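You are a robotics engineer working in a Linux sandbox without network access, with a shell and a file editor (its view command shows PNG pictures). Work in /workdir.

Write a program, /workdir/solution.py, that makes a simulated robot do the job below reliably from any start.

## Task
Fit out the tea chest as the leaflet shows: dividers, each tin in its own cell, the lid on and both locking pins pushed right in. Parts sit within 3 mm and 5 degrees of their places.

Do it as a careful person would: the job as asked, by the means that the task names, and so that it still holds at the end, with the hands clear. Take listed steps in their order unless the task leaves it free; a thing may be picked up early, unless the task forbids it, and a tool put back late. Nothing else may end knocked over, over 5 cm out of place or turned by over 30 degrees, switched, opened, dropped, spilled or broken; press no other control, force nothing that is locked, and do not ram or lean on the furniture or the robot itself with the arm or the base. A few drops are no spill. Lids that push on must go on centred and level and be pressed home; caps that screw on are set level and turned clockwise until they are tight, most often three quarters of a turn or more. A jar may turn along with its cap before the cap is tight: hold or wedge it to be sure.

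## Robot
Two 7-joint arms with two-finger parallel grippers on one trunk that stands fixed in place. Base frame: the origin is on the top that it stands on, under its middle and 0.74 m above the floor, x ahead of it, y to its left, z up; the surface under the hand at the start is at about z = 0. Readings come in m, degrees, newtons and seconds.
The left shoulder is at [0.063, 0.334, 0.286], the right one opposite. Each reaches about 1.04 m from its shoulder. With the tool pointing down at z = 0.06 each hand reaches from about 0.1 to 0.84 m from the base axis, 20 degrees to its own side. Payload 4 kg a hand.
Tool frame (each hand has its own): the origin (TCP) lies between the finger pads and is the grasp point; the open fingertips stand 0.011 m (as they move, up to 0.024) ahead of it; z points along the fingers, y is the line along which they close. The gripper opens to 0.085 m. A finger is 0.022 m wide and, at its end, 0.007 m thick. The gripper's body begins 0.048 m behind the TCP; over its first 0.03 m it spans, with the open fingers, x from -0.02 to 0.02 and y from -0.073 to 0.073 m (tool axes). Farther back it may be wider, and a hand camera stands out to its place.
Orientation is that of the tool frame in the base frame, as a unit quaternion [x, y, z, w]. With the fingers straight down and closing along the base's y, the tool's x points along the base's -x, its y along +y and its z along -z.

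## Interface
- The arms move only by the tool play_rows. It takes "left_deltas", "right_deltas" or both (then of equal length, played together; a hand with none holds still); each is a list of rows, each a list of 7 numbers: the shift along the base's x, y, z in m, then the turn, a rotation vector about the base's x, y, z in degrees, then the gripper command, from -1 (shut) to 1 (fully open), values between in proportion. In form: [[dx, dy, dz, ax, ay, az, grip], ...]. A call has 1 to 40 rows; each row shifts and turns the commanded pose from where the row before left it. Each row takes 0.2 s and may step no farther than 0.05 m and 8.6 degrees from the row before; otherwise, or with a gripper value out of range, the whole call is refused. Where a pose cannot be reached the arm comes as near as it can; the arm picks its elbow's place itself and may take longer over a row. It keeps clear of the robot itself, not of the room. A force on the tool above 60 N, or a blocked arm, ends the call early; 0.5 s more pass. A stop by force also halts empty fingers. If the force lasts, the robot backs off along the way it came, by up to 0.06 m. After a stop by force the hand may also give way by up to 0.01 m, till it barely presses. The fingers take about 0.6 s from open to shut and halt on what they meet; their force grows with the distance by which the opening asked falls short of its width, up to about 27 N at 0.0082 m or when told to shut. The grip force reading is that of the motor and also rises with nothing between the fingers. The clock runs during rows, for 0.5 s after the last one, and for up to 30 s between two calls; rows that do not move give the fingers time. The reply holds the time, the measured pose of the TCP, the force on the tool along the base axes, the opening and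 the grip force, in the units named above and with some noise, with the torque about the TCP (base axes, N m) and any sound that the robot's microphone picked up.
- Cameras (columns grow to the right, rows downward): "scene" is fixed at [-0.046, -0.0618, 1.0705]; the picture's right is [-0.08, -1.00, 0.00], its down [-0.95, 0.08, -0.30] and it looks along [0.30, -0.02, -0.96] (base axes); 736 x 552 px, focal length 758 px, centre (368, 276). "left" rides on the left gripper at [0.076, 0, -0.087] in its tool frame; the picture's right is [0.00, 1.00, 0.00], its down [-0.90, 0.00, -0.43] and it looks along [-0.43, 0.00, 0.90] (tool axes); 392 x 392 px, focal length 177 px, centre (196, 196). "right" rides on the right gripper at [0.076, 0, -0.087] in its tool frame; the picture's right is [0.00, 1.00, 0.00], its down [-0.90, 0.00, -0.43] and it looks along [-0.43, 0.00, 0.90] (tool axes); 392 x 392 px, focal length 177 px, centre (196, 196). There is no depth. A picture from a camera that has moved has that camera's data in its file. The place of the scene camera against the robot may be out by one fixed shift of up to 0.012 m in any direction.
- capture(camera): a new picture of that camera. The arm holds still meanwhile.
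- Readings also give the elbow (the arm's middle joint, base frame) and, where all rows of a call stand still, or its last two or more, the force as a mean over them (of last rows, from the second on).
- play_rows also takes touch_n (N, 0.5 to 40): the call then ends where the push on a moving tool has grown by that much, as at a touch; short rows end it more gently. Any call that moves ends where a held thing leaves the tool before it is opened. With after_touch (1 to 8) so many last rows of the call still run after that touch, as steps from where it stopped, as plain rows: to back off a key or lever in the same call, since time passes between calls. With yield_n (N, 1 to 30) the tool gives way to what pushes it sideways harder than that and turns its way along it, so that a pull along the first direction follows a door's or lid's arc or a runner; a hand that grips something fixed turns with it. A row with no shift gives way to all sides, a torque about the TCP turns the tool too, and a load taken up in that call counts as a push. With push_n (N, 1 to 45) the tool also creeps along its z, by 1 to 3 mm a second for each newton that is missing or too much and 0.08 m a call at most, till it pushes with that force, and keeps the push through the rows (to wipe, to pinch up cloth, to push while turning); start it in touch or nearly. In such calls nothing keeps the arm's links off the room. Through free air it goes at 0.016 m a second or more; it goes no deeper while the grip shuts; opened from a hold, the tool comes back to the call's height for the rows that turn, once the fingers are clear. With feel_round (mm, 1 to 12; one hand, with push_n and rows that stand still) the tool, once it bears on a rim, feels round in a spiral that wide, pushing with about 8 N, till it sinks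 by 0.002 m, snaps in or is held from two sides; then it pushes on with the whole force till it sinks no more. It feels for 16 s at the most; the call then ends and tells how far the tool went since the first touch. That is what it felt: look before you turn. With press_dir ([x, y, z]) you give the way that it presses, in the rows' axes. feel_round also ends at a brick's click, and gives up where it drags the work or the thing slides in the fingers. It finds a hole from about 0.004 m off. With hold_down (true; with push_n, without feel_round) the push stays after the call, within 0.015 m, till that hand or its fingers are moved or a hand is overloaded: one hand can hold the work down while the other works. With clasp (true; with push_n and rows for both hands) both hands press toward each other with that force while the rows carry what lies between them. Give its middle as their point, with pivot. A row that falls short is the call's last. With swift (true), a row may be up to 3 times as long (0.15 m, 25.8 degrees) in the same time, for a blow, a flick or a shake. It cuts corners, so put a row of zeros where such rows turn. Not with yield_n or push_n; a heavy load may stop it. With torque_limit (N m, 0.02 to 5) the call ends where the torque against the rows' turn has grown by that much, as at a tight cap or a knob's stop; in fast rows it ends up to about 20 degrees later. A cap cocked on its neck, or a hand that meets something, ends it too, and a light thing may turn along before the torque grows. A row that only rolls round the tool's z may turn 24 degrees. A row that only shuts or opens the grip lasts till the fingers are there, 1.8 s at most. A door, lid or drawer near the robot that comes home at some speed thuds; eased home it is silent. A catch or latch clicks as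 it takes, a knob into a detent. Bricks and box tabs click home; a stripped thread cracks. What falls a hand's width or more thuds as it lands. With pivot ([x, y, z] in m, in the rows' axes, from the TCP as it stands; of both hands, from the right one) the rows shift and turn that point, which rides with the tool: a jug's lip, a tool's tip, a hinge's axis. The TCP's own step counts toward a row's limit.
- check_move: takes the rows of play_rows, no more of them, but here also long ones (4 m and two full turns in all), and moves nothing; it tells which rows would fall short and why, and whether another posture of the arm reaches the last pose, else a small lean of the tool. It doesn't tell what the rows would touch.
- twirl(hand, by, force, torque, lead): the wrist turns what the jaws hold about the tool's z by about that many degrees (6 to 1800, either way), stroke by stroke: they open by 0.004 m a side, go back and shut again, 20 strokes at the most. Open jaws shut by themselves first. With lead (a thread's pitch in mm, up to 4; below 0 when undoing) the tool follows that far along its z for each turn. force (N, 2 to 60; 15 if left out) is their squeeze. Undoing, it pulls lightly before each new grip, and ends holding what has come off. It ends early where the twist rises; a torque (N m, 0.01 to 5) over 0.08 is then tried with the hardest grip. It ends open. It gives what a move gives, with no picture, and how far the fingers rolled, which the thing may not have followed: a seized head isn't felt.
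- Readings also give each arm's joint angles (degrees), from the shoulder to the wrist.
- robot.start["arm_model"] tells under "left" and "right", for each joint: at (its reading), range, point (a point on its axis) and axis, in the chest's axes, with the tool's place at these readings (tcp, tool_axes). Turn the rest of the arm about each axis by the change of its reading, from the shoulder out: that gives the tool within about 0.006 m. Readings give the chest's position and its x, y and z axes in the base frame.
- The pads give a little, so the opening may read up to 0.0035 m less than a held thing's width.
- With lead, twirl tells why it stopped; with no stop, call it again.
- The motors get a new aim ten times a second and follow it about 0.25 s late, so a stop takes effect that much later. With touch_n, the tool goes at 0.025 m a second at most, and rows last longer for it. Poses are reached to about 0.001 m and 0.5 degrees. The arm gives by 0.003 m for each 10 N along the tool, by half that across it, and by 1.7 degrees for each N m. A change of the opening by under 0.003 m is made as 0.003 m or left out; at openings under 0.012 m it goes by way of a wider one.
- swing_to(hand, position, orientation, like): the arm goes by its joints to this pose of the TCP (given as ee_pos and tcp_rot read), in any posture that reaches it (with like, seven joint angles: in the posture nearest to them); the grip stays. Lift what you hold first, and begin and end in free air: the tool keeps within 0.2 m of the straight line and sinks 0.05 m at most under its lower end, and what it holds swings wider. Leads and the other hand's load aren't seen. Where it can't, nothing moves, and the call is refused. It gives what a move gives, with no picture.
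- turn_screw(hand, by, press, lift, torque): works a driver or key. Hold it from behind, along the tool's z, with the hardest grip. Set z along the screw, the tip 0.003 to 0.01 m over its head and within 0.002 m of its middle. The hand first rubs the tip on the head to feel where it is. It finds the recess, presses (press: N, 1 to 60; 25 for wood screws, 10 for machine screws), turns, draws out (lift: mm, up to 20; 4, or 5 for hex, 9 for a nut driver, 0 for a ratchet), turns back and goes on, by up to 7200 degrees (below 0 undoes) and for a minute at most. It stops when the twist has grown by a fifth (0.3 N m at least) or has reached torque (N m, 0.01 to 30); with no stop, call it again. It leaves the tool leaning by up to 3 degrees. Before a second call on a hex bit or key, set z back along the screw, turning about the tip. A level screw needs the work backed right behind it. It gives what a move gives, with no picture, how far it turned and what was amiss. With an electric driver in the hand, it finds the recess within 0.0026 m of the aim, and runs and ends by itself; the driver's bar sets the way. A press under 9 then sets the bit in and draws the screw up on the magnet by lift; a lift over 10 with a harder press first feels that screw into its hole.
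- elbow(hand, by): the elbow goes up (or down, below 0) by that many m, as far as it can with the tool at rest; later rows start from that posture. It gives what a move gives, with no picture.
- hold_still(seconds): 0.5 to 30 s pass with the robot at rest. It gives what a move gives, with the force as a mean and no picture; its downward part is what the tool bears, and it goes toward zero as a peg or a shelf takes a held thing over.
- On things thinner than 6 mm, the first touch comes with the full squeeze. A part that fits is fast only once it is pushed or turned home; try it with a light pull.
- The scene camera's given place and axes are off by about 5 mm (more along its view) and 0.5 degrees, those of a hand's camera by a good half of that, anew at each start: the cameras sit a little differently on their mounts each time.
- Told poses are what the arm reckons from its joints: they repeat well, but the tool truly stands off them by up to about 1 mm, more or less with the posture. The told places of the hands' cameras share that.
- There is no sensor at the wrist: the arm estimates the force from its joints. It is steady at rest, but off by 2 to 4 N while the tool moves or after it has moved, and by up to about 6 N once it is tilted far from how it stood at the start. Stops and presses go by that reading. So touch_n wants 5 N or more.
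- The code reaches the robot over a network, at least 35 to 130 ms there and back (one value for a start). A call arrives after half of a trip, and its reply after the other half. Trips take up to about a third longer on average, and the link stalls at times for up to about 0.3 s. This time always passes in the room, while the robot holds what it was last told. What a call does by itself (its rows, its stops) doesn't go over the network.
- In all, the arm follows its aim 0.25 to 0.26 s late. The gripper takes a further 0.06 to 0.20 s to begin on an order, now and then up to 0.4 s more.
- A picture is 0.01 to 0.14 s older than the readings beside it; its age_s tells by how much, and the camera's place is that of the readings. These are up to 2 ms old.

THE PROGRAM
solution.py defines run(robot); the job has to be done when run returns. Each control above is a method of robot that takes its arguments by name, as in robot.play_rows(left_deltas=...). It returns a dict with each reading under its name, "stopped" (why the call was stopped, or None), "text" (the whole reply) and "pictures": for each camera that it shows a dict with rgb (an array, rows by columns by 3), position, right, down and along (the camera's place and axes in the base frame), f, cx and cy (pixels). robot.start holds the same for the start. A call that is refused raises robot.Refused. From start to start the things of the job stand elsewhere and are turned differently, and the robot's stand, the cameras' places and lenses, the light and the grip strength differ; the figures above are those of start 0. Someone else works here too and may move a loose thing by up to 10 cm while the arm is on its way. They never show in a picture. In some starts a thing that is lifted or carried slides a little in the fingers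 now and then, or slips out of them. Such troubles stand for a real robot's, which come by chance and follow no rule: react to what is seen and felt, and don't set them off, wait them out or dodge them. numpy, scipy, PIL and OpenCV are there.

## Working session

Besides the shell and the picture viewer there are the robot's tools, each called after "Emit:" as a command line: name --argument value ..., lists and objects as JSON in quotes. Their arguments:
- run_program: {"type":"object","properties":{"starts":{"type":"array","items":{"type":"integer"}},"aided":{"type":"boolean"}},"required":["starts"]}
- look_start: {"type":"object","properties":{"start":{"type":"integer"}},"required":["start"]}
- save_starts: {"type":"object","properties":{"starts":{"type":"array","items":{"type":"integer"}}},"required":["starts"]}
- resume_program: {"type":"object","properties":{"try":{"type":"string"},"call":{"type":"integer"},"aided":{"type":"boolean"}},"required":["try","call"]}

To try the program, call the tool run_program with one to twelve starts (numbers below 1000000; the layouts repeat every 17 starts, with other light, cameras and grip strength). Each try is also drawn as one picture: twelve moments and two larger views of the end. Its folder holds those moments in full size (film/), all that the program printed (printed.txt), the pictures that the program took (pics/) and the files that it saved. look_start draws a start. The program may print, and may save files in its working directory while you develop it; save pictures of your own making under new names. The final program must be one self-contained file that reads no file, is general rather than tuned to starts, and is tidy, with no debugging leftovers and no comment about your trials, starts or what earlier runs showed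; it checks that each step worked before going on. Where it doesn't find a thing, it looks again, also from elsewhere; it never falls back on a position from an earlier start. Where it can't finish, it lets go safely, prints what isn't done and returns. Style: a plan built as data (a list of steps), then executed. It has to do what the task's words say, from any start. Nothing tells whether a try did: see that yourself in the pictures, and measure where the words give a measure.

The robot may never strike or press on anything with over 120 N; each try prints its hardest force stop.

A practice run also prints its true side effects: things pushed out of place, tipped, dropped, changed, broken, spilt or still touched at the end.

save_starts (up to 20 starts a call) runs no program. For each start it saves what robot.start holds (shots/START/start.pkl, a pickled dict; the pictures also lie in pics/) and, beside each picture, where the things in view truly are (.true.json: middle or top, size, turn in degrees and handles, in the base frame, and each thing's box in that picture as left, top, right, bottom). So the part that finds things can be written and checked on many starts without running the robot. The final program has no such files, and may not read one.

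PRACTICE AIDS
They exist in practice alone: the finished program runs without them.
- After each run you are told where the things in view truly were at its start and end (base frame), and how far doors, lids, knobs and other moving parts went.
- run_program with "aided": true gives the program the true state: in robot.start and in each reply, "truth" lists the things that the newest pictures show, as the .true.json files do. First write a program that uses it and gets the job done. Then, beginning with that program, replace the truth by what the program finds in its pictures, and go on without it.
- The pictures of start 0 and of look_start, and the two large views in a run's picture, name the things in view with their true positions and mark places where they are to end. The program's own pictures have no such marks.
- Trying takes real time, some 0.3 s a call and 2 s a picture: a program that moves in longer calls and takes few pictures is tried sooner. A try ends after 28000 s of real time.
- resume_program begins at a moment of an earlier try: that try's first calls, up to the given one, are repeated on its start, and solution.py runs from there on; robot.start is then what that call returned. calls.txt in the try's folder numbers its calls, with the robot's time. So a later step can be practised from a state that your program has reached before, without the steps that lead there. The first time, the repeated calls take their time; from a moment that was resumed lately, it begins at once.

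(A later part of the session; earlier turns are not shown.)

```bash
cd /workdir; wc -l src/*.py; cat tmp/mk.sh
```

```text
    27 src/a_head.py
   149 src/b_geom.py
    57 src/c_hand.py
   134 src/d1_shapes.py
   361 src/d2_vision.py
    83 src/e_kin.py
   221 src/f_arm.py
   142 src/g_parts.py
   382 src/h_bench.py
   247 src/i_choose.py
   352 src/j_fit.py
  2155 total
#!/bin/bash
# mk.sh final | mk.sh dev [snapshot count]
cd /workdir
if [ "$1" = final ]; then cat src/*.py > solution.py
else cat src/*.py tmp/dev.py > solution.py; if [ -n "$2" ]; then echo "RESUME='/workdir/$2'; COUNT=${3:-99}" >> solution.py; else echo "RESUME=None" >> solution.py; fi; fi
python3 -c "exec(compile(open('solution.py').read(),'solution.py','exec'))" && wc -l solution.py
```

```bash
cd /workdir; cat src/a_head.py src/b_geom.py src/c_hand.py src/d1_shapes.py
```

```text
"""Fits out the tea chest: four dividers, nine tins, the lid and two locking pins.

All places come from the hand cameras. One arm works while the other is parked overhead.
Lengths are in metres and angles in degrees unless a name or comment says otherwise.
"""
from collections import namedtuple
from contextlib import suppress
from copy import copy
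from functools import lru_cache
from itertools import islice, product
from typing import Callable, NamedTuple

import cv2
import numpy as np
from scipy.linalg import block_diag
from scipy.sparse import csr_matrix
from scipy.sparse.csgraph import dijkstra
from scipy.spatial.transform import Rotation

MM = 0.001
EX, EY, EZ = np.eye(3)
CORNERS = np.array(list(product((-1, 1), repeat=3)))
HANDS = ("left", "right")


class Setback(Exception):
    """An attempt went wrong in a way that a fresh look and another attempt may mend."""


# ---------------------------------------------------------------- geometry

def unit(v):
    v = np.asarray(v, float)
    return v / (np.linalg.norm(v, axis=-1, keepdims=True) + 1e-12)


def turn(axis, degrees):
    return Rotation.from_rotvec(unit(axis) * np.radians(degrees)).as_matrix()


def aimed(z):
    """A rotation that turns the z axis into this direction."""
    return Rotation.align_vectors([unit(z)], [EZ])[0].as_matrix()


def pose(p=(0, 0, 0), R=np.eye(3)):
    p, R = np.asarray(p, float), np.asarray(R, float)
    T = np.zeros(np.broadcast_shapes(p.shape[:-1], R.shape[:-2]) + (4, 4))
    T[..., :3, :3], T[..., :3, 3], T[..., 3, 3] = R, p, 1
    return T


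def inv(T):
    Rt = np.swapaxes(T[..., :3, :3], -1, -2)
    return pose(-(Rt @ T[..., :3, 3:])[..., 0], Rt)


def apply(T, points):
    """Points moved by one pose, or by each pose of a stack."""
    shift = T[..., None, :3, 3] if np.ndim(points) > 1 else T[..., :3, 3]
    return np.asarray(points, float) @ np.swapaxes(T[..., :3, :3], -1, -2) + shift


def twist(x):
    """The pose made of a shift x[:3] and a rotation vector x[3:] in radians."""
    x = np.array(x, float)
    return pose(x[..., :3], Rotation.from_rotvec(x[..., 3:]).as_matrix())


def untwist(T):
    return np.concatenate([T[..., :3, 3], Rotation.from_matrix(T[..., :3, :3]).as_rotvec()], -1)


def apart(A, B):
    """The distance and the angle between two poses."""
    x = untwist(inv(A) @ B)
    return np.linalg.norm(x[..., :3], axis=-1), np.degrees(np.linalg.norm(x[..., 3:], axis=-1))


def raised(T, height):
    return pose(np.multiply.outer(height, EZ)) @ T


def tilt(T):
    """How far the fingers at a tool pose point away from straight down."""
    return np.degrees(np.arccos(np.clip(-T[..., 2, 2], -1, 1)))


def nearest(poses, T):
    """Of some poses, the one that is turned most like T."""
    return poses[apart(T, poses)[1].argmin()]


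def heading(T):
    return np.degrees(np.arctan2(T[1, 0], T[0, 0]))


def levelled(T, z):
    return pose([T[0, 3], T[1, 3], z], turn(EZ, heading(T)))


def downward(yaw):
    """The tool's rotation with the fingers straight down."""
    return turn(EZ, yaw) @ np.diag([-1.0, 1.0, -1.0])


Box = namedtuple("Box", "T half radius", defaults=(0.0,))


def block(lo, hi, scale=MM):
    lo, hi = np.multiply(lo, scale), np.multiply(hi, scale)
    return Box(pose((lo + hi) / 2), np.abs(hi - lo) / 2)


def capsule(a, b, radius):
    axis = np.subtract(b, a)
    return Box(pose(np.add(a, b) / 2, aimed(axis)), EZ * np.linalg.norm(axis) / 2, radius)


def moved(T, boxes):
    return [Box(T @ box.T, box.half, box.radius) for box in boxes]


def distance(box, points):
    d = np.abs((points - box.T[:3, 3]) @ box.T[:3, :3]) - box.half
    outside = np.maximum(d, 0)
    return np.sqrt(np.einsum("...i,...i", outside, outside)) + np.minimum(d.max(-1), 0) - box.radius


def least_distance(boxes, points):
    least = np.full(len(points), np.inf)
    for box in boxes:
        np.minimum(least, distance(box, points), out=least)
    return least


def clearance(centres, radii, boxes, enough=0.04):
    """For each set of balls in centres[..., n, 3], the least room that the boxes leave it."""
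    least = np.full(centres.shape[:-2], enough)
    flat = centres.reshape(-1, *centres.shape[-2:])
    lo, hi = flat.min(0), flat.max(0)
    reach = np.linalg.norm(hi - lo, axis=1) / 2 + radii + enough
    for box in boxes:
        near = distance(box, (lo + hi) / 2) < reach
        if near.any():
            least = np.minimum(least, (distance(box, centres[..., near, :]) - radii[near]).min(-1))
    return least


def hidden(points, eye, boxes, shrink=0.2 * MM):
    """Which points have a box between them and the eye."""
    result = np.zeros(points.shape[:-1], bool)
    for box in boxes:
        start = (points - box.T[:3, 3]) @ box.T[:3, :3]
        ray = (eye - points) @ box.T[:3, :3] + 1e-12
        half = box.half + box.radius - shrink
        a, b = (-half - start) / ray, (half - start) / ray
        enter, leave = np.minimum(a, b).max(-1), np.maximum(a, b).min(-1)
        result |= (leave > np.maximum(enter, 0)) & (enter < 1)
    return result


def lowest(T, balls):
    """The height of the lowest point of a body made of balls, at one pose or at each of a stack."""
    return (T[..., 2, :3] @ balls[:, :3].T - balls[:, 3]).min(-1) + T[..., 2, 3]


def skin(boxes, step):
    """Balls of no radius over the surfaces of the boxes."""
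    balls = []
    for box in boxes:
        half = box.half + box.radius
        grid = np.array(list(product(*[np.linspace(-h, h, 2 + int(2 * h / step)) for h in half])))
        grid = apply(box.T, grid[np.isclose(np.abs(grid), half).any(1)])
        balls.append(np.c_[grid, np.zeros(len(grid))])
    return np.vstack(balls)


# ---------------------------------------------------------------- the robot's body

FULL_GAP = 85 * MM
PALM = [block((-20, -75, -105), (20, 75, -28)), block((40, -45, -175), (103, 45, -80)),
        capsule((0, 0, -0.12), (0, 0, -0.31), 0.046)]
MAST = [capsule((0, 0, 0), (0, 0, 0.06), 0.048), block((-110, -28, 75), (78, 28, 118)),
        capsule((0, 0, 0.1), (-0.15, -0.02, 0.71), 0.025), capsule((-0.12, -0.06, 0.82), (-0.12, 0.04, 0.82), 0.08)]


def fingertip(gap):
    """How far the fingertips stand ahead of the TCP at this opening."""
    link = 56.5 * MM
    return 11 * MM + 0.913 * (np.sqrt(link ** 2 - (gap / 2 - 5 * MM) ** 2) - np.sqrt(link ** 2 - (37.5 * MM) ** 2))


def finger_boxes(gap):
    """Pads and finger backs in the tool frame."""
    y, z = gap / 2 / MM, fingertip(gap) / MM
    return [box for s in (1, -1) for box in (block((-11, s * y, z - 37.5), (11, s * (y + 7), z)),
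                                             block((-7.5, s * (y + 7), z - 40), (7.5, s * (y + 14), z - 6)))]


@lru_cache(maxsize=None)
def linkage_balls(gap_mm):
    """Balls (x, y, z, radius) that fill the hand behind its fingers, in the tool frame."""
    y, z, shut = gap_mm / 2, fingertip(gap_mm * MM) / MM, 1 - gap_mm / 85
    knuckle, joint = np.array([y + 7.5, z - 44]), np.array([y + 26, z - 50])
    crank = np.array([62 + 12 * shut - 17 * shut ** 2, -92 + 24 * shut])
    links = [(knuckle, joint, 4, (-7, 7), 7.5), (joint, crank, 6, (-7, 7), 8),
             (knuckle, (12.7, -83), 7, (-13, 0, 13), 7), ((0, -68), (20, -70), 3, (-5, 5), 17),
             ((0, -95), (25, -95), 2, (-8, 8), 28), ((0, -158), (30, -158), 3, (40, 62), 19)]
    balls = [(x, s * p[0], p[1], r) for a, b, n, xs, r in links
             for p in np.linspace(a, b, n) for x in xs for s in (1, -1)]
    balls += [(0, 0, back, 43) for back in range(-125, -311, -23)]
    balls += [(79, 0, -102, 31), (50, 0, -118, 14)]
    return np.array(balls) * MM


@lru_cache(maxsize=None)
def _hand_balls(gap_mm):
    return np.vstack([skin(finger_boxes(gap_mm * MM), 5.6 * MM), linkage_balls(gap_mm)])


def hand_balls(gap):
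    return _hand_balls(int(round(gap / MM)))


def room_for(poses, balls, boxes, enough=0.04):
    """The clearance of a body made of balls at each of the poses."""
    poses = np.asarray(poses)
    if poses.ndim == 2:
        return float(room_for(poses[None], balls, boxes, enough)[0])
    parts = [clearance(apply(poses[i:i + 64], balls[:, :3]), balls[:, 3], boxes, enough)
             for i in range(0, len(poses), 64)]
    return np.concatenate(parts) if parts else np.zeros(0)


# ---------------------------------------------------------------- what the parts look like

Colour = namedtuple("Colour", "hue spread saturation value")
COLOURS = {
    "red": Colour(2, 12, (0.3, 2), (0.25, 9)), "orange": Colour(21, 8, (0.58, 2), (0.4, 9)),
    "yellow": Colour(48, 8, (0.58, 2), (0.3, 9)), "green": Colour(113, 19, (0.24, 2), (0.15, 9)),
    "blue": Colour(221, 16, (0.33, 2), (0.25, 9)), "purple": Colour(270, 22, (0.2, 2), (0.15, 9)),
    "pink": Colour(338, 14, (0.18, 0.52), (0.25, 9)), "black": Colour(0, 999, (-1, 0.4), (-1, 0.42)),
    "white": Colour(0, 999, (-1, 0.16), (0.42, 9)), "walnut": Colour(21, 12, (0.22, 2), (-1, 0.85)),
    "maple": Colour(39, 10, (0.17, 0.68), (0.3, 9)), "ivory": Colour(43, 18, (0.07, 0.34), (0.1, 9)),
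    "brass": Colour(46, 9, (0.5, 2), (0.25, 9)), "mat": Colour(148, 17, (0.17, 2), (0.15, 9)),
}

Edges = namedtuple("Edges", "points tangents faces smooth lengths")
Shape = namedtuple("Shape", "edges solids hull core middle symmetries rests girth")
ALONG_X = pose(R=np.array([EY, EZ, EX]).T)
ALONG_Y = pose(R=np.array([EX, EZ, -EY]).T)


def rectangle(x, y, rounding=0.0):
    angles = np.radians([0, 30, 60, 90] if rounding else [0])
    corner = np.c_[np.cos(angles), np.sin(angles)] * rounding + (x - rounding, y - rounding)
    return np.vstack([corner, corner[::-1] * (-1, 1), -corner, corner[::-1] * (1, -1)])


def circle(radius):
    angles = np.radians(np.arange(0, 360, 20))
    return radius * np.c_[np.cos(angles), np.sin(angles)]


def mirrored(half):
    return np.vstack([half, np.array(half[::-1]) * (-1, 1)])


def prism(outline, lo, hi, step, frame=np.eye(4), rims=(-1, 1), hollow=False):
    """Rows of samples along the edges of a prism, given in mm with an anticlockwise outline.

    A row holds the point, the tangent, the normals of the two faces that meet there, whether
    they meet smoothly (so that only a silhouette shows) and the length that the sample stands for.
    """
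    corners = np.c_[outline, np.zeros(len(outline))]
    ends = np.roll(corners, -1, 0)
    sides = np.cross(unit(ends - corners), EZ) * (-1 if hollow else 1)
    lines = []
    for a, b, side, before in zip(corners, ends, sides, np.roll(sides, 1, 0)):
        lines.append((a + lo * EZ, a + hi * EZ, side, before, side @ before > 0.8))
        for rim in rims:
            z = (hi if rim > 0 else lo) * EZ
            lines.append((a + z, b + z, side, EZ if hollow else rim * EZ, False))
    rows, R = [], frame[:3, :3]
    for a, b, one, other, smooth in lines:
        length = np.linalg.norm(b - a)
        count = max(1, round(length / step))
        for t in (np.arange(count) + 0.5) / count:
            rows.append([*apply(frame, (a + t * (b - a)) * MM), *R @ unit(b - a), *R @ one, *R @ other,
                         smooth, length / count * MM])
    return np.array(rows)


def make_shape(prisms, solids, symmetries, rests, girth, core=None):
    """Rests are the ways the shape may lie on the plane z = 0; girth is about half its width.

    The core is a region that nothing else can take up, even if the pose is a little off.
    """
    rows = np.vstack(prisms)
    rows = rows[np.random.default_rng(0).permutation(len(rows))]
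    edges = Edges(rows[:, :3], rows[:, 3:6], rows[:, 6:12].reshape(-1, 2, 3), rows[:, 12] > 0, rows[:, 13])
    lying = [pose(-EZ * (edges.points @ R[2]).min(), R) for R in rests]
    core = skin([Box(solids[0].T, np.maximum(solids[0].half - 4.5 * MM, MM / 10))] if core is None else core, 3 * MM)
    return Shape(edges, solids, skin(solids, 12 * MM), core[:, :3], edges.points.mean(0), pose(R=symmetries),
                 np.array(lying), girth * MM)


def patch(half_length, lines, normal):
    """Points with their normal, on lines along x that pass through the given (y, z)."""
    return np.array([[x * MM, y * MM, z * MM, *normal] for y, z in lines
                     for x in np.linspace(-half_length, half_length, 12)])


LEVEL, HALF_TURN = np.eye(3), turn(EZ, 180)
CHEST_RIM, CHEST_FLOOR, LID_SEAT, LID_HEIGHT, KNOB_TOP = 56.5, 10, 40, 41.5, 69
LID_HALF = np.array([78.5, 93.5])
HOLE_HEIGHT = 8.6
TIN_HALF = np.array([23.5, 18.5, 31.5])
PIN_HEAD, PIN_SHANK, PIN_RADIUS, PIN_OVER_CRADLE = 15, 12, 6, 2.9


def make_chest():
    quarter = np.array([(65, 24.5), (68, 24.5), (68, 30.5), (65, 30.5), (65, 80),
                        (25.5, 80), (25.5, 83), (19.5, 83), (19.5, 80)])
    half = mirrored(quarter)
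    walls = [block((sx * x0, sy * y0, 0), (sx * x, sy * y, z))
             for x, y, z in ((72, 87, CHEST_RIM), (78.5, 93.5, 38))
             for sx, sy, x0, y0 in ((1, 1, 68, -y), (-1, 1, 68, -y), (1, 1, -x, 83), (1, -1, -x, 83))]
    prisms = [prism(rectangle(78.5, 93.5), 0, 38, 8), prism(rectangle(72, 87), 38, CHEST_RIM, 6, rims=[1]),
              prism(np.vstack([half, -half]), CHEST_RIM - 6, CHEST_RIM, 7, rims=[1], hollow=True)]
    return make_shape(prisms, walls + [block((-72, -87, 0), (72, 87, CHEST_FLOOR))], [LEVEL, HALF_TURN], [LEVEL], 60)


def make_divider(half_length, slot, slots_up):
    foot = [(half_length - 1.5, -20), (half_length, -13), (half_length, 20)]
    if slots_up:
        half = foot + [(slot + 5.6, 20), (slot + 3, 15), (slot + 3, 0), (slot - 3, 0), (slot - 3, 20)]
    else:
        half = [(slot - 4.5, -20), (slot - 2.7, -15), (slot - 2.7, 0), (slot + 2.7, 0), (slot + 2.7, -15),
                (slot + 4.5, -20)] + foot
    return make_shape([prism(mirrored(half), -2.3, 2.3, 6, ALONG_Y)],
                      [block((-half_length, -2.3, -20), (half_length, 2.3, 20))], [LEVEL, HALF_TURN],
                      [LEVEL, turn(EX, 90), turn(EX, 45), turn(EX, -45)], 12, [block((-12, -0.1, -15), (12, 0.1, 15))])


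CHEST = make_chest()
LONG_DIVIDER = make_divider(82, 27.5, True)
SHORT_DIVIDER = make_divider(67, 22.5, False)
LONG_SLOTS, SHORT_SLOTS = (np.array([(x, 0, up * z) for x in (slot, -slot) for z in range(4, 17, 3)]) * MM
                           for slot, up in ((27.5, 1), (22.5, -1)))
TIN = make_shape([prism(rectangle(23, 18.2, 5.3), -29.8, 31.2, 5)], [block(-TIN_HALF, TIN_HALF)],
                 [LEVEL, HALF_TURN], [LEVEL] + [turn(axis, a) for axis in (EX, EY) for a in (90, 22, -22, 48, -48)], 15)
TIN_PRINTED = np.vstack([patch(13, [(y, 31) for y in (-2, 0, 2)], EZ)]
                        + [patch(14, [(18.2 * s, z) for z in (-26, -24, -18, -16)], s * EY) for s in (1, -1)])
TIN_PLAIN = np.vstack([patch(13, [(y, -30) for y in (-2, 0, 2)], -EZ), patch(13, [(-11, 31), (11, 31)], EZ)]
                      + [patch(14, [(18.2 * s, z) for z in (26, 24, 18, 16)], s * EY) for s in (1, -1)])
LID = make_shape([prism(rectangle(*LID_HALF), 0, LID_HEIGHT, 7), prism(circle(13), 56, 65, 5, rims=[])],
                 [block((*-LID_HALF, 0), (*LID_HALF, LID_HEIGHT)), block((-12, -12, LID_HEIGHT), (12, 12, KNOB_TOP))],
                 [LEVEL, HALF_TURN], [LEVEL], 60, [block((-72, -87, LID_HEIGHT - 3), (72, 87, LID_HEIGHT - 2))])
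SHUT_CHEST = make_shape([prism(rectangle(*LID_HALF), 0, LID_SEAT + LID_HEIGHT, 7)],
                        [block((*-LID_HALF, 0), (*LID_HALF, LID_SEAT + LID_HEIGHT))], [LEVEL, HALF_TURN], [LEVEL], 60)
PIN = make_shape([prism(circle(PIN_RADIUS), 0, PIN_HEAD, 2.5, ALONG_X),
                  prism(circle(3), 2.5 - PIN_SHANK, 0, 2.5, ALONG_X, rims=[]),
                  prism(circle(1), -PIN_SHANK, 0.5 - PIN_SHANK, 2.5, ALONG_X, rims=[-1])],
                 [block((0, -4.5, -4.5), (PIN_HEAD, 4.5, 4.5)), block((-PIN_SHANK, -0.5, -0.5), (0, 0.5, 0.5))],
                 [turn(EX, roll) for roll in range(-30, 31, 5)], [LEVEL], 5)
```

```bash
cd /workdir; cat src/d2_vision.py
```

```text
# ---------------------------------------------------------------- fitting shapes to pictures

Evidence = namedtuple("Evidence", "owner by_part by_camera outline offset strength length")
Found = namedtuple("Found", "T support seen")
LOOSE = np.array([0.02, 0.02, 0.02, 0.3, 0.3, 0.3])
ON_ITS_SIDE = np.array([0.02, 0.02, 0.02, 1e-3, 0.05, 0.3])
IN_ITS_HOLE = np.array([0.01, 4e-4, 2e-4, 1e-3, 0.05, 0.02])
FLAT = np.array([0.02, 0.02, 1e-4, 2e-4, 2e-4, 0.3])
ONE_VIEW = np.array([0.02, 0.02, 0.02, 2e-3, 2e-3, 0.03])
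SEARCH = ((14, 400), (11, 120), (8, 50), (6, 24), (4, 12), (3, 8), (2, 8), (1.5, 8))
POLISH = ((4, 8), (3, 8), (2, 8), (1.5, 8), (1.5, 8))
TAPS = np.linspace(-1.5, 1.5, 19)
FAR = 9.0
SWELL = 0.6
SURE = 0.3


def band(values, lo, hi, softness):
    return np.clip(np.minimum(values - lo, hi - values) / softness + 0.5, 0, 1)


def lookup(image, uv, interpolation=cv2.INTER_LINEAR):
    """An image's values at any array of pixel positions."""
    flat = uv.reshape(-1, 2).astype(np.float32)
    padded = np.vstack([flat, np.zeros((1024 - len(flat) % 1024, 2), np.float32)]).reshape(-1, 1024, 2)
    values = cv2.remap(image, padded, None, interpolation, borderMode=cv2.BORDER_REPLICATE)
    return values.reshape(-1, *image.shape[2:])[:len(flat)].reshape(uv.shape[:-1] + image.shape[2:])


def told_pose(picture):
    axes = np.array([picture[key] for key in ("right", "down", "along")]).T
    return pose(picture["position"], Rotation.from_matrix(axes).as_matrix())


class Camera:
    """A hand camera: how it truly sits against its told place, and its colour cast."""

    def __init__(self, mount):
        self.mount, self.correction = mount, np.eye(4)
        self.greys = []

    def balanced(self, rgb):
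        """The picture scaled so that the bare table is about (1, 1, 1)."""
        pixels = cv2.blur(rgb, (3, 3))[::3, ::3].reshape(-1, 3).astype(np.float32)
        brightest = pixels.max(1)
        grey = pixels[(pixels.min(1) > 0.75 * brightest) & (brightest > 80) & (brightest < 250)]
        if len(grey) > len(pixels) / 8 or not self.greys:
            self.greys.append(np.median(grey if len(grey) else pixels, 0))
        return rgb.astype(np.float32) / np.median(self.greys, 0).astype(np.float32)


class View:
    """One picture, with the furniture and the parts of the robot that stood in its way."""

    def __init__(self, picture, camera, tool, gap, blockers):
        self.told, self.camera, self.tool, self.gap = told_pose(picture), camera, tool, gap
        self.blockers = blockers + moved(tool, finger_boxes(gap))
        self.f, self.centre = picture["f"], np.array([picture["cx"], picture["cy"]]) - 0.5
        self.rgb = camera.balanced(np.asarray(picture["rgb"]))
        self.size = np.array(self.rgb.shape[1::-1])
        self.hsv = cv2.cvtColor(cv2.GaussianBlur(self.rgb, (0, 0), 0.8), cv2.COLOR_RGB2HSV)
        self.slopes, self.backdrop = {}, None

    @property
    def T(self):
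        return self.told @ self.camera.correction

    def bearing(self, point):
        """The direction from a point to the camera."""
        return unit(self.T[:3, 3] - point)

    def pixels(self, local):
        return self.f * local[..., :2] / np.maximum(local[..., 2:], 1e-3) + self.centre

    def project(self, points):
        local = apply(inv(self.T), points)
        return self.pixels(local), local[..., 2]

    def likeness(self, colour):
        """How well each pixel suits a colour, from 0 to 1."""
        hue, spread, saturation, value = COLOURS[colour]
        h, s, v = cv2.split(self.hsv)
        return (band((h - hue + 180) % 360 - 180, -spread, spread, 6) * band(s, *saturation, 0.08)
                * band(v, *value, 0.12))

    def slope(self, blur):
        """The colour gradient's products xx, xy and yy, in units of the picture's grain."""
        if blur not in self.slopes:
            smooth = np.sqrt(self.rgb + 0.05)
            smooth = cv2.GaussianBlur(cv2.medianBlur(smooth, 5) if blur > 1 else smooth, (0, 0), blur)
            gx, gy = (cv2.Sobel(smooth, -1, *order, ksize=1) for order in ((1, 0), (0, 1)))
            products = np.dstack([(gx * gx).sum(2), (gx * gy).sum(2), (gy * gy).sum(2)])
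            self.slopes[blur] = products / np.median(products[..., 0] + products[..., 2])
        return self.slopes[blur]

    def draw_depths(self, depths, boxes):
        for box in moved(inv(self.T), boxes):
            half = box.half + box.radius * 0.9
            corners = apply(box.T, CORNERS * half)
            if corners[:, 2].max() < 0.02:
                continue
            uv = self.pixels(corners)
            (u0, v0), (u1, v1) = np.clip([uv.min(0), uv.max(0) + 2], 0, self.size).astype(int)
            u, v = ((np.arange(a, b) - c) / self.f for a, b, c in zip((u0, v0), (u1, v1), self.centre))
            enter, leave = np.float32(0), np.float32(np.inf)
            for axis, h in zip(box.T[:3, :3].T, half):
                ray = np.add.outer(np.float32(v * axis[1]), np.float32(u * axis[0] + axis[2])) + 1e-12
                a, b = np.float32(axis @ box.T[:3, 3] - h) / ray, np.float32(axis @ box.T[:3, 3] + h) / ray
                enter, leave = np.maximum(enter, np.minimum(a, b)), np.minimum(leave, np.maximum(a, b))
            patch = depths[v0:v1, u0:u1]
            np.minimum(patch, enter, out=patch, where=(leave > enter) & (enter > 0))
        return depths

    def depths(self, boxes):
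        """The depth of the nearest known thing at each pixel, with a small margin round each."""
        if self.backdrop is None:
            self.backdrop = self.draw_depths(np.full(self.size[::-1], FAR, np.float32), self.blockers)
            balls = linkage_balls(round(self.gap / MM))
            for (u, v), z, radius in zip(*self.project(apply(self.tool, balls[:, :3])), balls[:, 3]):
                if z > 0.03 and radius < 0.02:
                    cv2.circle(self.backdrop, (int(u), int(v)), int(self.f * radius / z), 0, -1)
        return cv2.erode(self.draw_depths(self.backdrop.copy(), boxes), np.ones((3, 3), np.uint8))

    def shows(self, uv, depth, depths):
        inside = (depth > 0.02) & (uv > 3).all(-1) & (uv < self.size - 4).all(-1)
        return inside & (lookup(depths, uv, cv2.INTER_NEAREST) > depth - 3 * MM)


class Sight:
    """A view made ready for finding one colour among known things."""

    def __init__(self, view, colour, boxes):
        self.view, self.depths, self.likeness = view, view.depths(boxes), view.likeness(colour)
        self.layers = {}

    def layer(self, blur):
        if blur not in self.layers:
            self.layers[blur] = np.dstack([self.view.slope(blur), cv2.GaussianBlur(self.likeness, (0, 0), blur)])
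        return self.layers[blur]

    def evidence(self, shape, poses, reach):
        """For each edge sample in sight, how far off the best picture edge lies within reach pixels."""
        view = self.view
        count = max(70, len(shape.edges.points) * 8 // max(8, len(poses)))
        points, tangents, faces, smooth, lengths = (column[:count] for column in shape.edges)
        relative = inv(view.T) @ poses
        eyes = inv(relative)[:, :3, 3]
        facing = np.einsum("hi,mki->hmk", eyes, faces) > np.einsum("mi,mki->mk", points, faces)
        outline = facing[..., 0] != facing[..., 1]
        owner, k = np.nonzero(outline | (facing[..., 0] & ~smooth))
        R = relative[owner, :3, :3]
        local = np.einsum("nij,nj->ni", R, points[k]) + relative[owner, :3, 3]
        uv = view.pixels(local)
        ok = view.shows(uv, local[:, 2], self.depths)
        if len(shape.solids) > 1:
            ok &= ~hidden(points[k], eyes[owner], shape.solids)
        owner, k, R, local, uv = owner[ok], k[ok], R[ok], local[ok], uv[ok]

        across = np.cross(tangents[k], unit(eyes[owner] - points[k]))
        length = lengths[k] * np.linalg.norm(across, axis=1) * view.f / local[:, 2] * len(shape.edges.points) / len(points)
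        across = unit(across) * np.where(np.einsum("ni,nki->n", across, faces[k]) < 0, -1, 1)[:, None]
        seen_across = np.einsum("nij,nj->ni", R, across)
        normal = unit(seen_across[:, :2])
        gain = view.f / (local[:, 2:] * np.linalg.norm(seen_across[:, :2], axis=1, keepdims=True) + 1e-9)
        return Evidence(owner, gain * np.c_[across, np.cross(points[k], across)],
                        -gain * np.c_[seen_across, np.cross(local, seen_across)], outline[owner, k],
                        *self.best_edge(uv, normal, outline[owner, k], reach), length)

    def best_edge(self, uv, normal, outline, reach):
        """Searches along each outward normal for an edge with the part's colour on its inner side."""
        span = max(reach, 3)
        taps = (TAPS * span).astype(np.float32)
        layer = self.layer(0.8 if reach < 5 else 1.3 if reach < 10 else 2.0)
        xx, xy, yy, likeness = np.moveaxis(lookup(layer, uv[:, None] + taps[:, None] * normal[:, None]), -1, 0)
        nx, ny = normal.T[:, :, None].astype(np.float32)
        power = (nx * nx * xx + 2 * nx * ny * xy + ny * ny * yy)
        clean = np.maximum(0, 3 * power - 2 * (xx + yy))[:, 3:-3]
        inner, outer = likeness[:, :-6], likeness[:, 6:]
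        suits = np.where(outline[:, None], inner * (1 - 0.55 * outer), 0.45 * np.minimum(inner, outer))
        peak = (power[:, 3:-3] >= power[:, 2:-4]) & (power[:, 3:-3] > power[:, 4:-2])
        response = peak * clean / (clean + 6) * (0.12 + 0.88 * suits)
        best = (response * np.exp(-0.5 * (taps[3:-3] / (0.7 * reach)) ** 2)).argmax(1)
        each = np.arange(len(uv))
        a, b, c = (np.sqrt(np.maximum(power[each, best + i], 0)) for i in (2, 3, 4))
        nudge = np.clip(0.5 * (a - c) / np.minimum(a - 2 * b + c, -1e-6), -0.5, 0.5)
        return taps[best + 3] + nudge * (taps[1] - taps[0]), response[each, best]


def trust(evidence, reach):
    return evidence.length * evidence.strength / (1 + (2.5 * evidence.offset / reach) ** 2) / reach ** 2


def fit(shape, poses, sights, stages=POLISH, freedom=LOOSE):
    """Draws each pose onto the edges in the pictures, and returns the best ones in order.

    A stage is (reach in pixels, poses kept). Freedom tells how far a pose may stray, along and
    about the shape's own axes, or is the matrix of that prior. A seventh unknown is how far
    the lens makes outlines swell.
    """
    poses = np.array(poses).reshape(-1, 4, 4)
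    strayed = np.zeros((len(poses), 7))
    prior = block_diag(np.diag(freedom ** -2.0) if freedom.ndim == 1 else freedom, SWELL ** -2)
    for reach, keep in stages:
        found = Evidence(*map(np.concatenate, zip(*[sight.evidence(shape, poses, reach) for sight in sights])))
        total = csr_matrix((np.ones(len(found.owner)), (found.owner, np.arange(len(found.owner)))),
                           (len(poses), len(found.owner)))
        J = np.c_[found.by_part, found.outline]
        weighted = J * trust(found, reach)[:, None]
        normal = (total @ (weighted[:, :, None] * J[:, None, :]).reshape(-1, 49)).reshape(-1, 7, 7) + prior
        step = np.linalg.solve(normal, (total @ (weighted * found.offset[:, None]) - strayed @ prior)[..., None])[..., 0]
        left = found.offset - np.einsum("ni,ni->n", J, step[found.owner])
        seen = total @ found.length
        support = total @ (found.length * found.strength * np.exp(-0.5 * (left / (0.3 * reach + 0.3)) ** 2))
        support = support / (seen + 0.15 * seen.max() + 1e-9) * 1.15
        order = np.argsort(-support)[:keep]
        step[:, 6] = 0
        poses, strayed = (poses @ twist(step[:, :6]))[order], (strayed + step)[order]
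    return [Found(*values) for values in zip(poses, support[order], seen[order])]


def weight(found):
    """The length of edge that speaks for a fit, less what would be matched by chance."""
    return (found.support - 0.15) * found.seen


def scattered(T, step, heights=(0,)):
    """Poses all round one. Parallel edges close together can hold a single fit in the wrong place."""
    shifts = step * np.array(list(product((0, -1, 1, -2, 2), (0, -1, 1, -2, 2), heights)))
    return pose(shifts) @ T


def calibrate(camera, shape, T, sights):
    """Corrects a camera's mount from views all round a level shape. Returns the shape's pose and the mean support.

    The shape is first fitted to each view alone, and the pose and mount then made to agree with those fits.
    """
    def seen(poses, reach):
        return [sight.evidence(shape, own[None], reach) for sight, own in zip(sights, poses)]

    def solve(J, offsets, weights):
        step = np.linalg.solve(J.T * weights @ J + prior, J.T * weights @ offsets - prior @ strayed)
        return step, offsets - J @ step

    prior = np.diag(np.r_[FLAT, 0.003, 0.003, 0.007, [0.006] * 3] ** -2.0)
    strayed = np.r_[np.zeros(6), untwist(camera.correction)]
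    alone = [fit(shape, scattered(T, 4 * MM, (0, -2, 2)), [sight], SEARCH[2:], ONE_VIEW)[0].T for sight in sights]
    for reach in (None, 3, 2, 2, 1.5, 1.5):
        poses = [T] * len(sights) if reach else alone
        each = seen(poses, reach or 2)
        found = Evidence(*map(np.concatenate, zip(*each)))
        J = np.c_[found.by_part, found.by_camera]
        offsets = found.offset - np.concatenate([e.by_part @ untwist(inv(own) @ T) for e, own in zip(each, poses)])
        weights = trust(found, reach or 2)
        step, left = solve(J, offsets, weights)
        for scale in () if reach else (4, 3, 2, 1, 1):
            step, left = solve(J, offsets, weights / (1 + (left / scale) ** 2))
        strayed += step
        T, camera.correction = T @ twist(step[:6]), camera.correction @ twist(step[6:])
    return T, found.length * found.strength @ np.exp(-0.5 * (left / 0.75) ** 2) / found.length.sum()


def votes(sights, maps, points, radius):
    """How much each point looks like the middle of a patch of that radius in all of the maps."""
    total, count = np.zeros(len(points)), np.zeros(len(points))
    for sight, image in zip(sights, maps):
        view, table = sight.view, cv2.integral(image)
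        uv, depth = view.project(points)
        ok = view.shows(uv, depth - radius, sight.depths)
        means = []
        for scale in (1, 3):
            half = (scale * radius * view.f / depth[ok])[:, None]
            (u0, v0), (u1, v1) = (np.clip(uv[ok] + 1 + s * half + (s > 0), 0, view.size).astype(int).T for s in (-1, 1))
            means.append((table[v1, u1] - table[v0, u1] - table[v1, u0] + table[v0, u0]) / ((u1 - u0) * (v1 - v0)))
        weight = np.minimum(1, 0.3 / depth[ok]) ** 2
        total[ok] += weight * np.sqrt(np.maximum(0, means[0] - 0.8 * means[1]))
        count[ok] += weight
    return total / (count + 0.4)


def dark_print(sight):
    """Where dark print stands on a pale ground: all that tells a white thing from the table."""
    grey = cv2.GaussianBlur(sight.view.rgb.mean(2), (0, 0), 0.7)
    ground = cv2.morphologyEx(grey, cv2.MORPH_CLOSE, np.ones((9, 9)))
    pale = cv2.erode(cv2.morphologyEx(sight.likeness, cv2.MORPH_CLOSE, np.ones((3, 3))), np.ones((7, 7)))
    dark = cv2.morphologyEx(cv2.blur(1 - grey / (ground + 0.02), (3, 3)), cv2.MORPH_OPEN, np.ones((3, 3)))
    unexplained = cv2.erode(sight.depths, np.ones((9, 9))) >= FAR
    return unexplained * pale * np.clip(14 * dark - 0.5, 0, 1)


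def lettering(T, sights):
    """How much more print shows where a tin at this pose has print than where it is plain."""
    means = []
    for patches in (TIN_PRINTED, TIN_PLAIN):
        points, normals = apply(T, patches[:, :3]), patches[:, 3:] @ T[:3, :3].T
        total, count = 0.0, 3.0
        for sight in sights:
            uv, depth = sight.view.project(points)
            facing = np.einsum("ni,ni->n", normals, sight.view.bearing(points))
            weight = sight.view.shows(uv, depth, sight.depths) * np.clip(facing - 0.25, 0, 1) * (0.2 / depth) ** 2
            xx, _, yy = lookup(sight.view.slope(0.8), uv).T
            total, count = total + weight @ ((xx + yy) / (xx + yy + 12)), count + weight.sum()
        means.append(total / count)
    return means[0] - means[1]


def notches(slots, T, sights):
    """How much less wood shows in a divider's slots than where they would be if it lay the other way up."""
    total, count = 0.0, 0.3
    for sight in sights:
        uv, depth = sight.view.project(apply(T, np.array([slots, slots * (1, 1, -1)])))
        facing = abs(T[:3, 1] @ sight.view.bearing(T[:3, 3]))
        weight = sight.view.shows(uv, depth, sight.depths).all(0) * facing * (0.2 / depth[0]) ** 2
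        gap, wood = lookup(sight.likeness, uv)
        total, count = total + weight @ (wood - gap), count + weight.sum()
    return total / count


def peaks(points, scores, spacing, count):
    chosen, scores = [], scores.copy()
    while len(chosen) < count and scores.max() > 0.08:
        chosen.append(points[scores.argmax()])
        scores[np.linalg.norm((points - chosen[-1])[:, :2], axis=1) < spacing] = 0
    return chosen


def guesses(shape, point, ground):
    """Poses of a shape lying in any way with its middle over a point, and level all round it."""
    poses = pose(R=[turn(EZ, yaw) for yaw in range(0, 180, 18)])[:, None] @ shape.rests
    poses[..., :2, 3] += point[:2] - apply(poses, shape.middle)[..., :2]
    ring = pose(np.array([turn(EZ, angle) @ EX * min(0.7 * shape.girth, 0.025) for angle in range(0, 360, 60)]))
    return raised(np.vstack([*poses, *(ring[:, None] @ poses[:, 0])]), ground + 5 * MM)


def settled(shape, T, slack):
    """The pose set square if it lies on a face to within slack degrees, and lifted out of the table."""
    up = T[2, :3]
    face = np.eye(3)[np.abs(up).argmax()] * np.sign(up[np.abs(up).argmax()])
    if up @ face > np.cos(np.radians(slack)):
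        T = T @ pose(shape.middle) @ twist([0, 0, 0, *np.cross(face, up)]) @ pose(-shape.middle)
    return raised(T, max(0, -lowest(T, shape.hull)))


def filled(shape, T, sights):
    """The share of a pose's inside that shows the colour sought."""
    box = shape.solids[0]
    points = apply(T @ box.T, np.random.default_rng(0).uniform(-0.95, 0.95, (150, 3)) * box.half)
    shares = []
    for sight in sights:
        uv, depth = sight.view.project(points)
        shares.append(lookup(sight.likeness, uv[sight.view.shows(uv, depth, sight.depths)]))
    shares = np.concatenate(shares)
    return shares.sum() / (len(shares) + 10)


def colour_share(colour, points, normal, views):
    """The share of some points on a flat face that shows a colour, over the views that face it."""
    shares = [lookup(view.likeness(colour), view.project(points)[0]).mean()
              for view in views if view.bearing(points[0]) @ normal > 0.3]
    return np.mean(shares) if shares else 0.0
```

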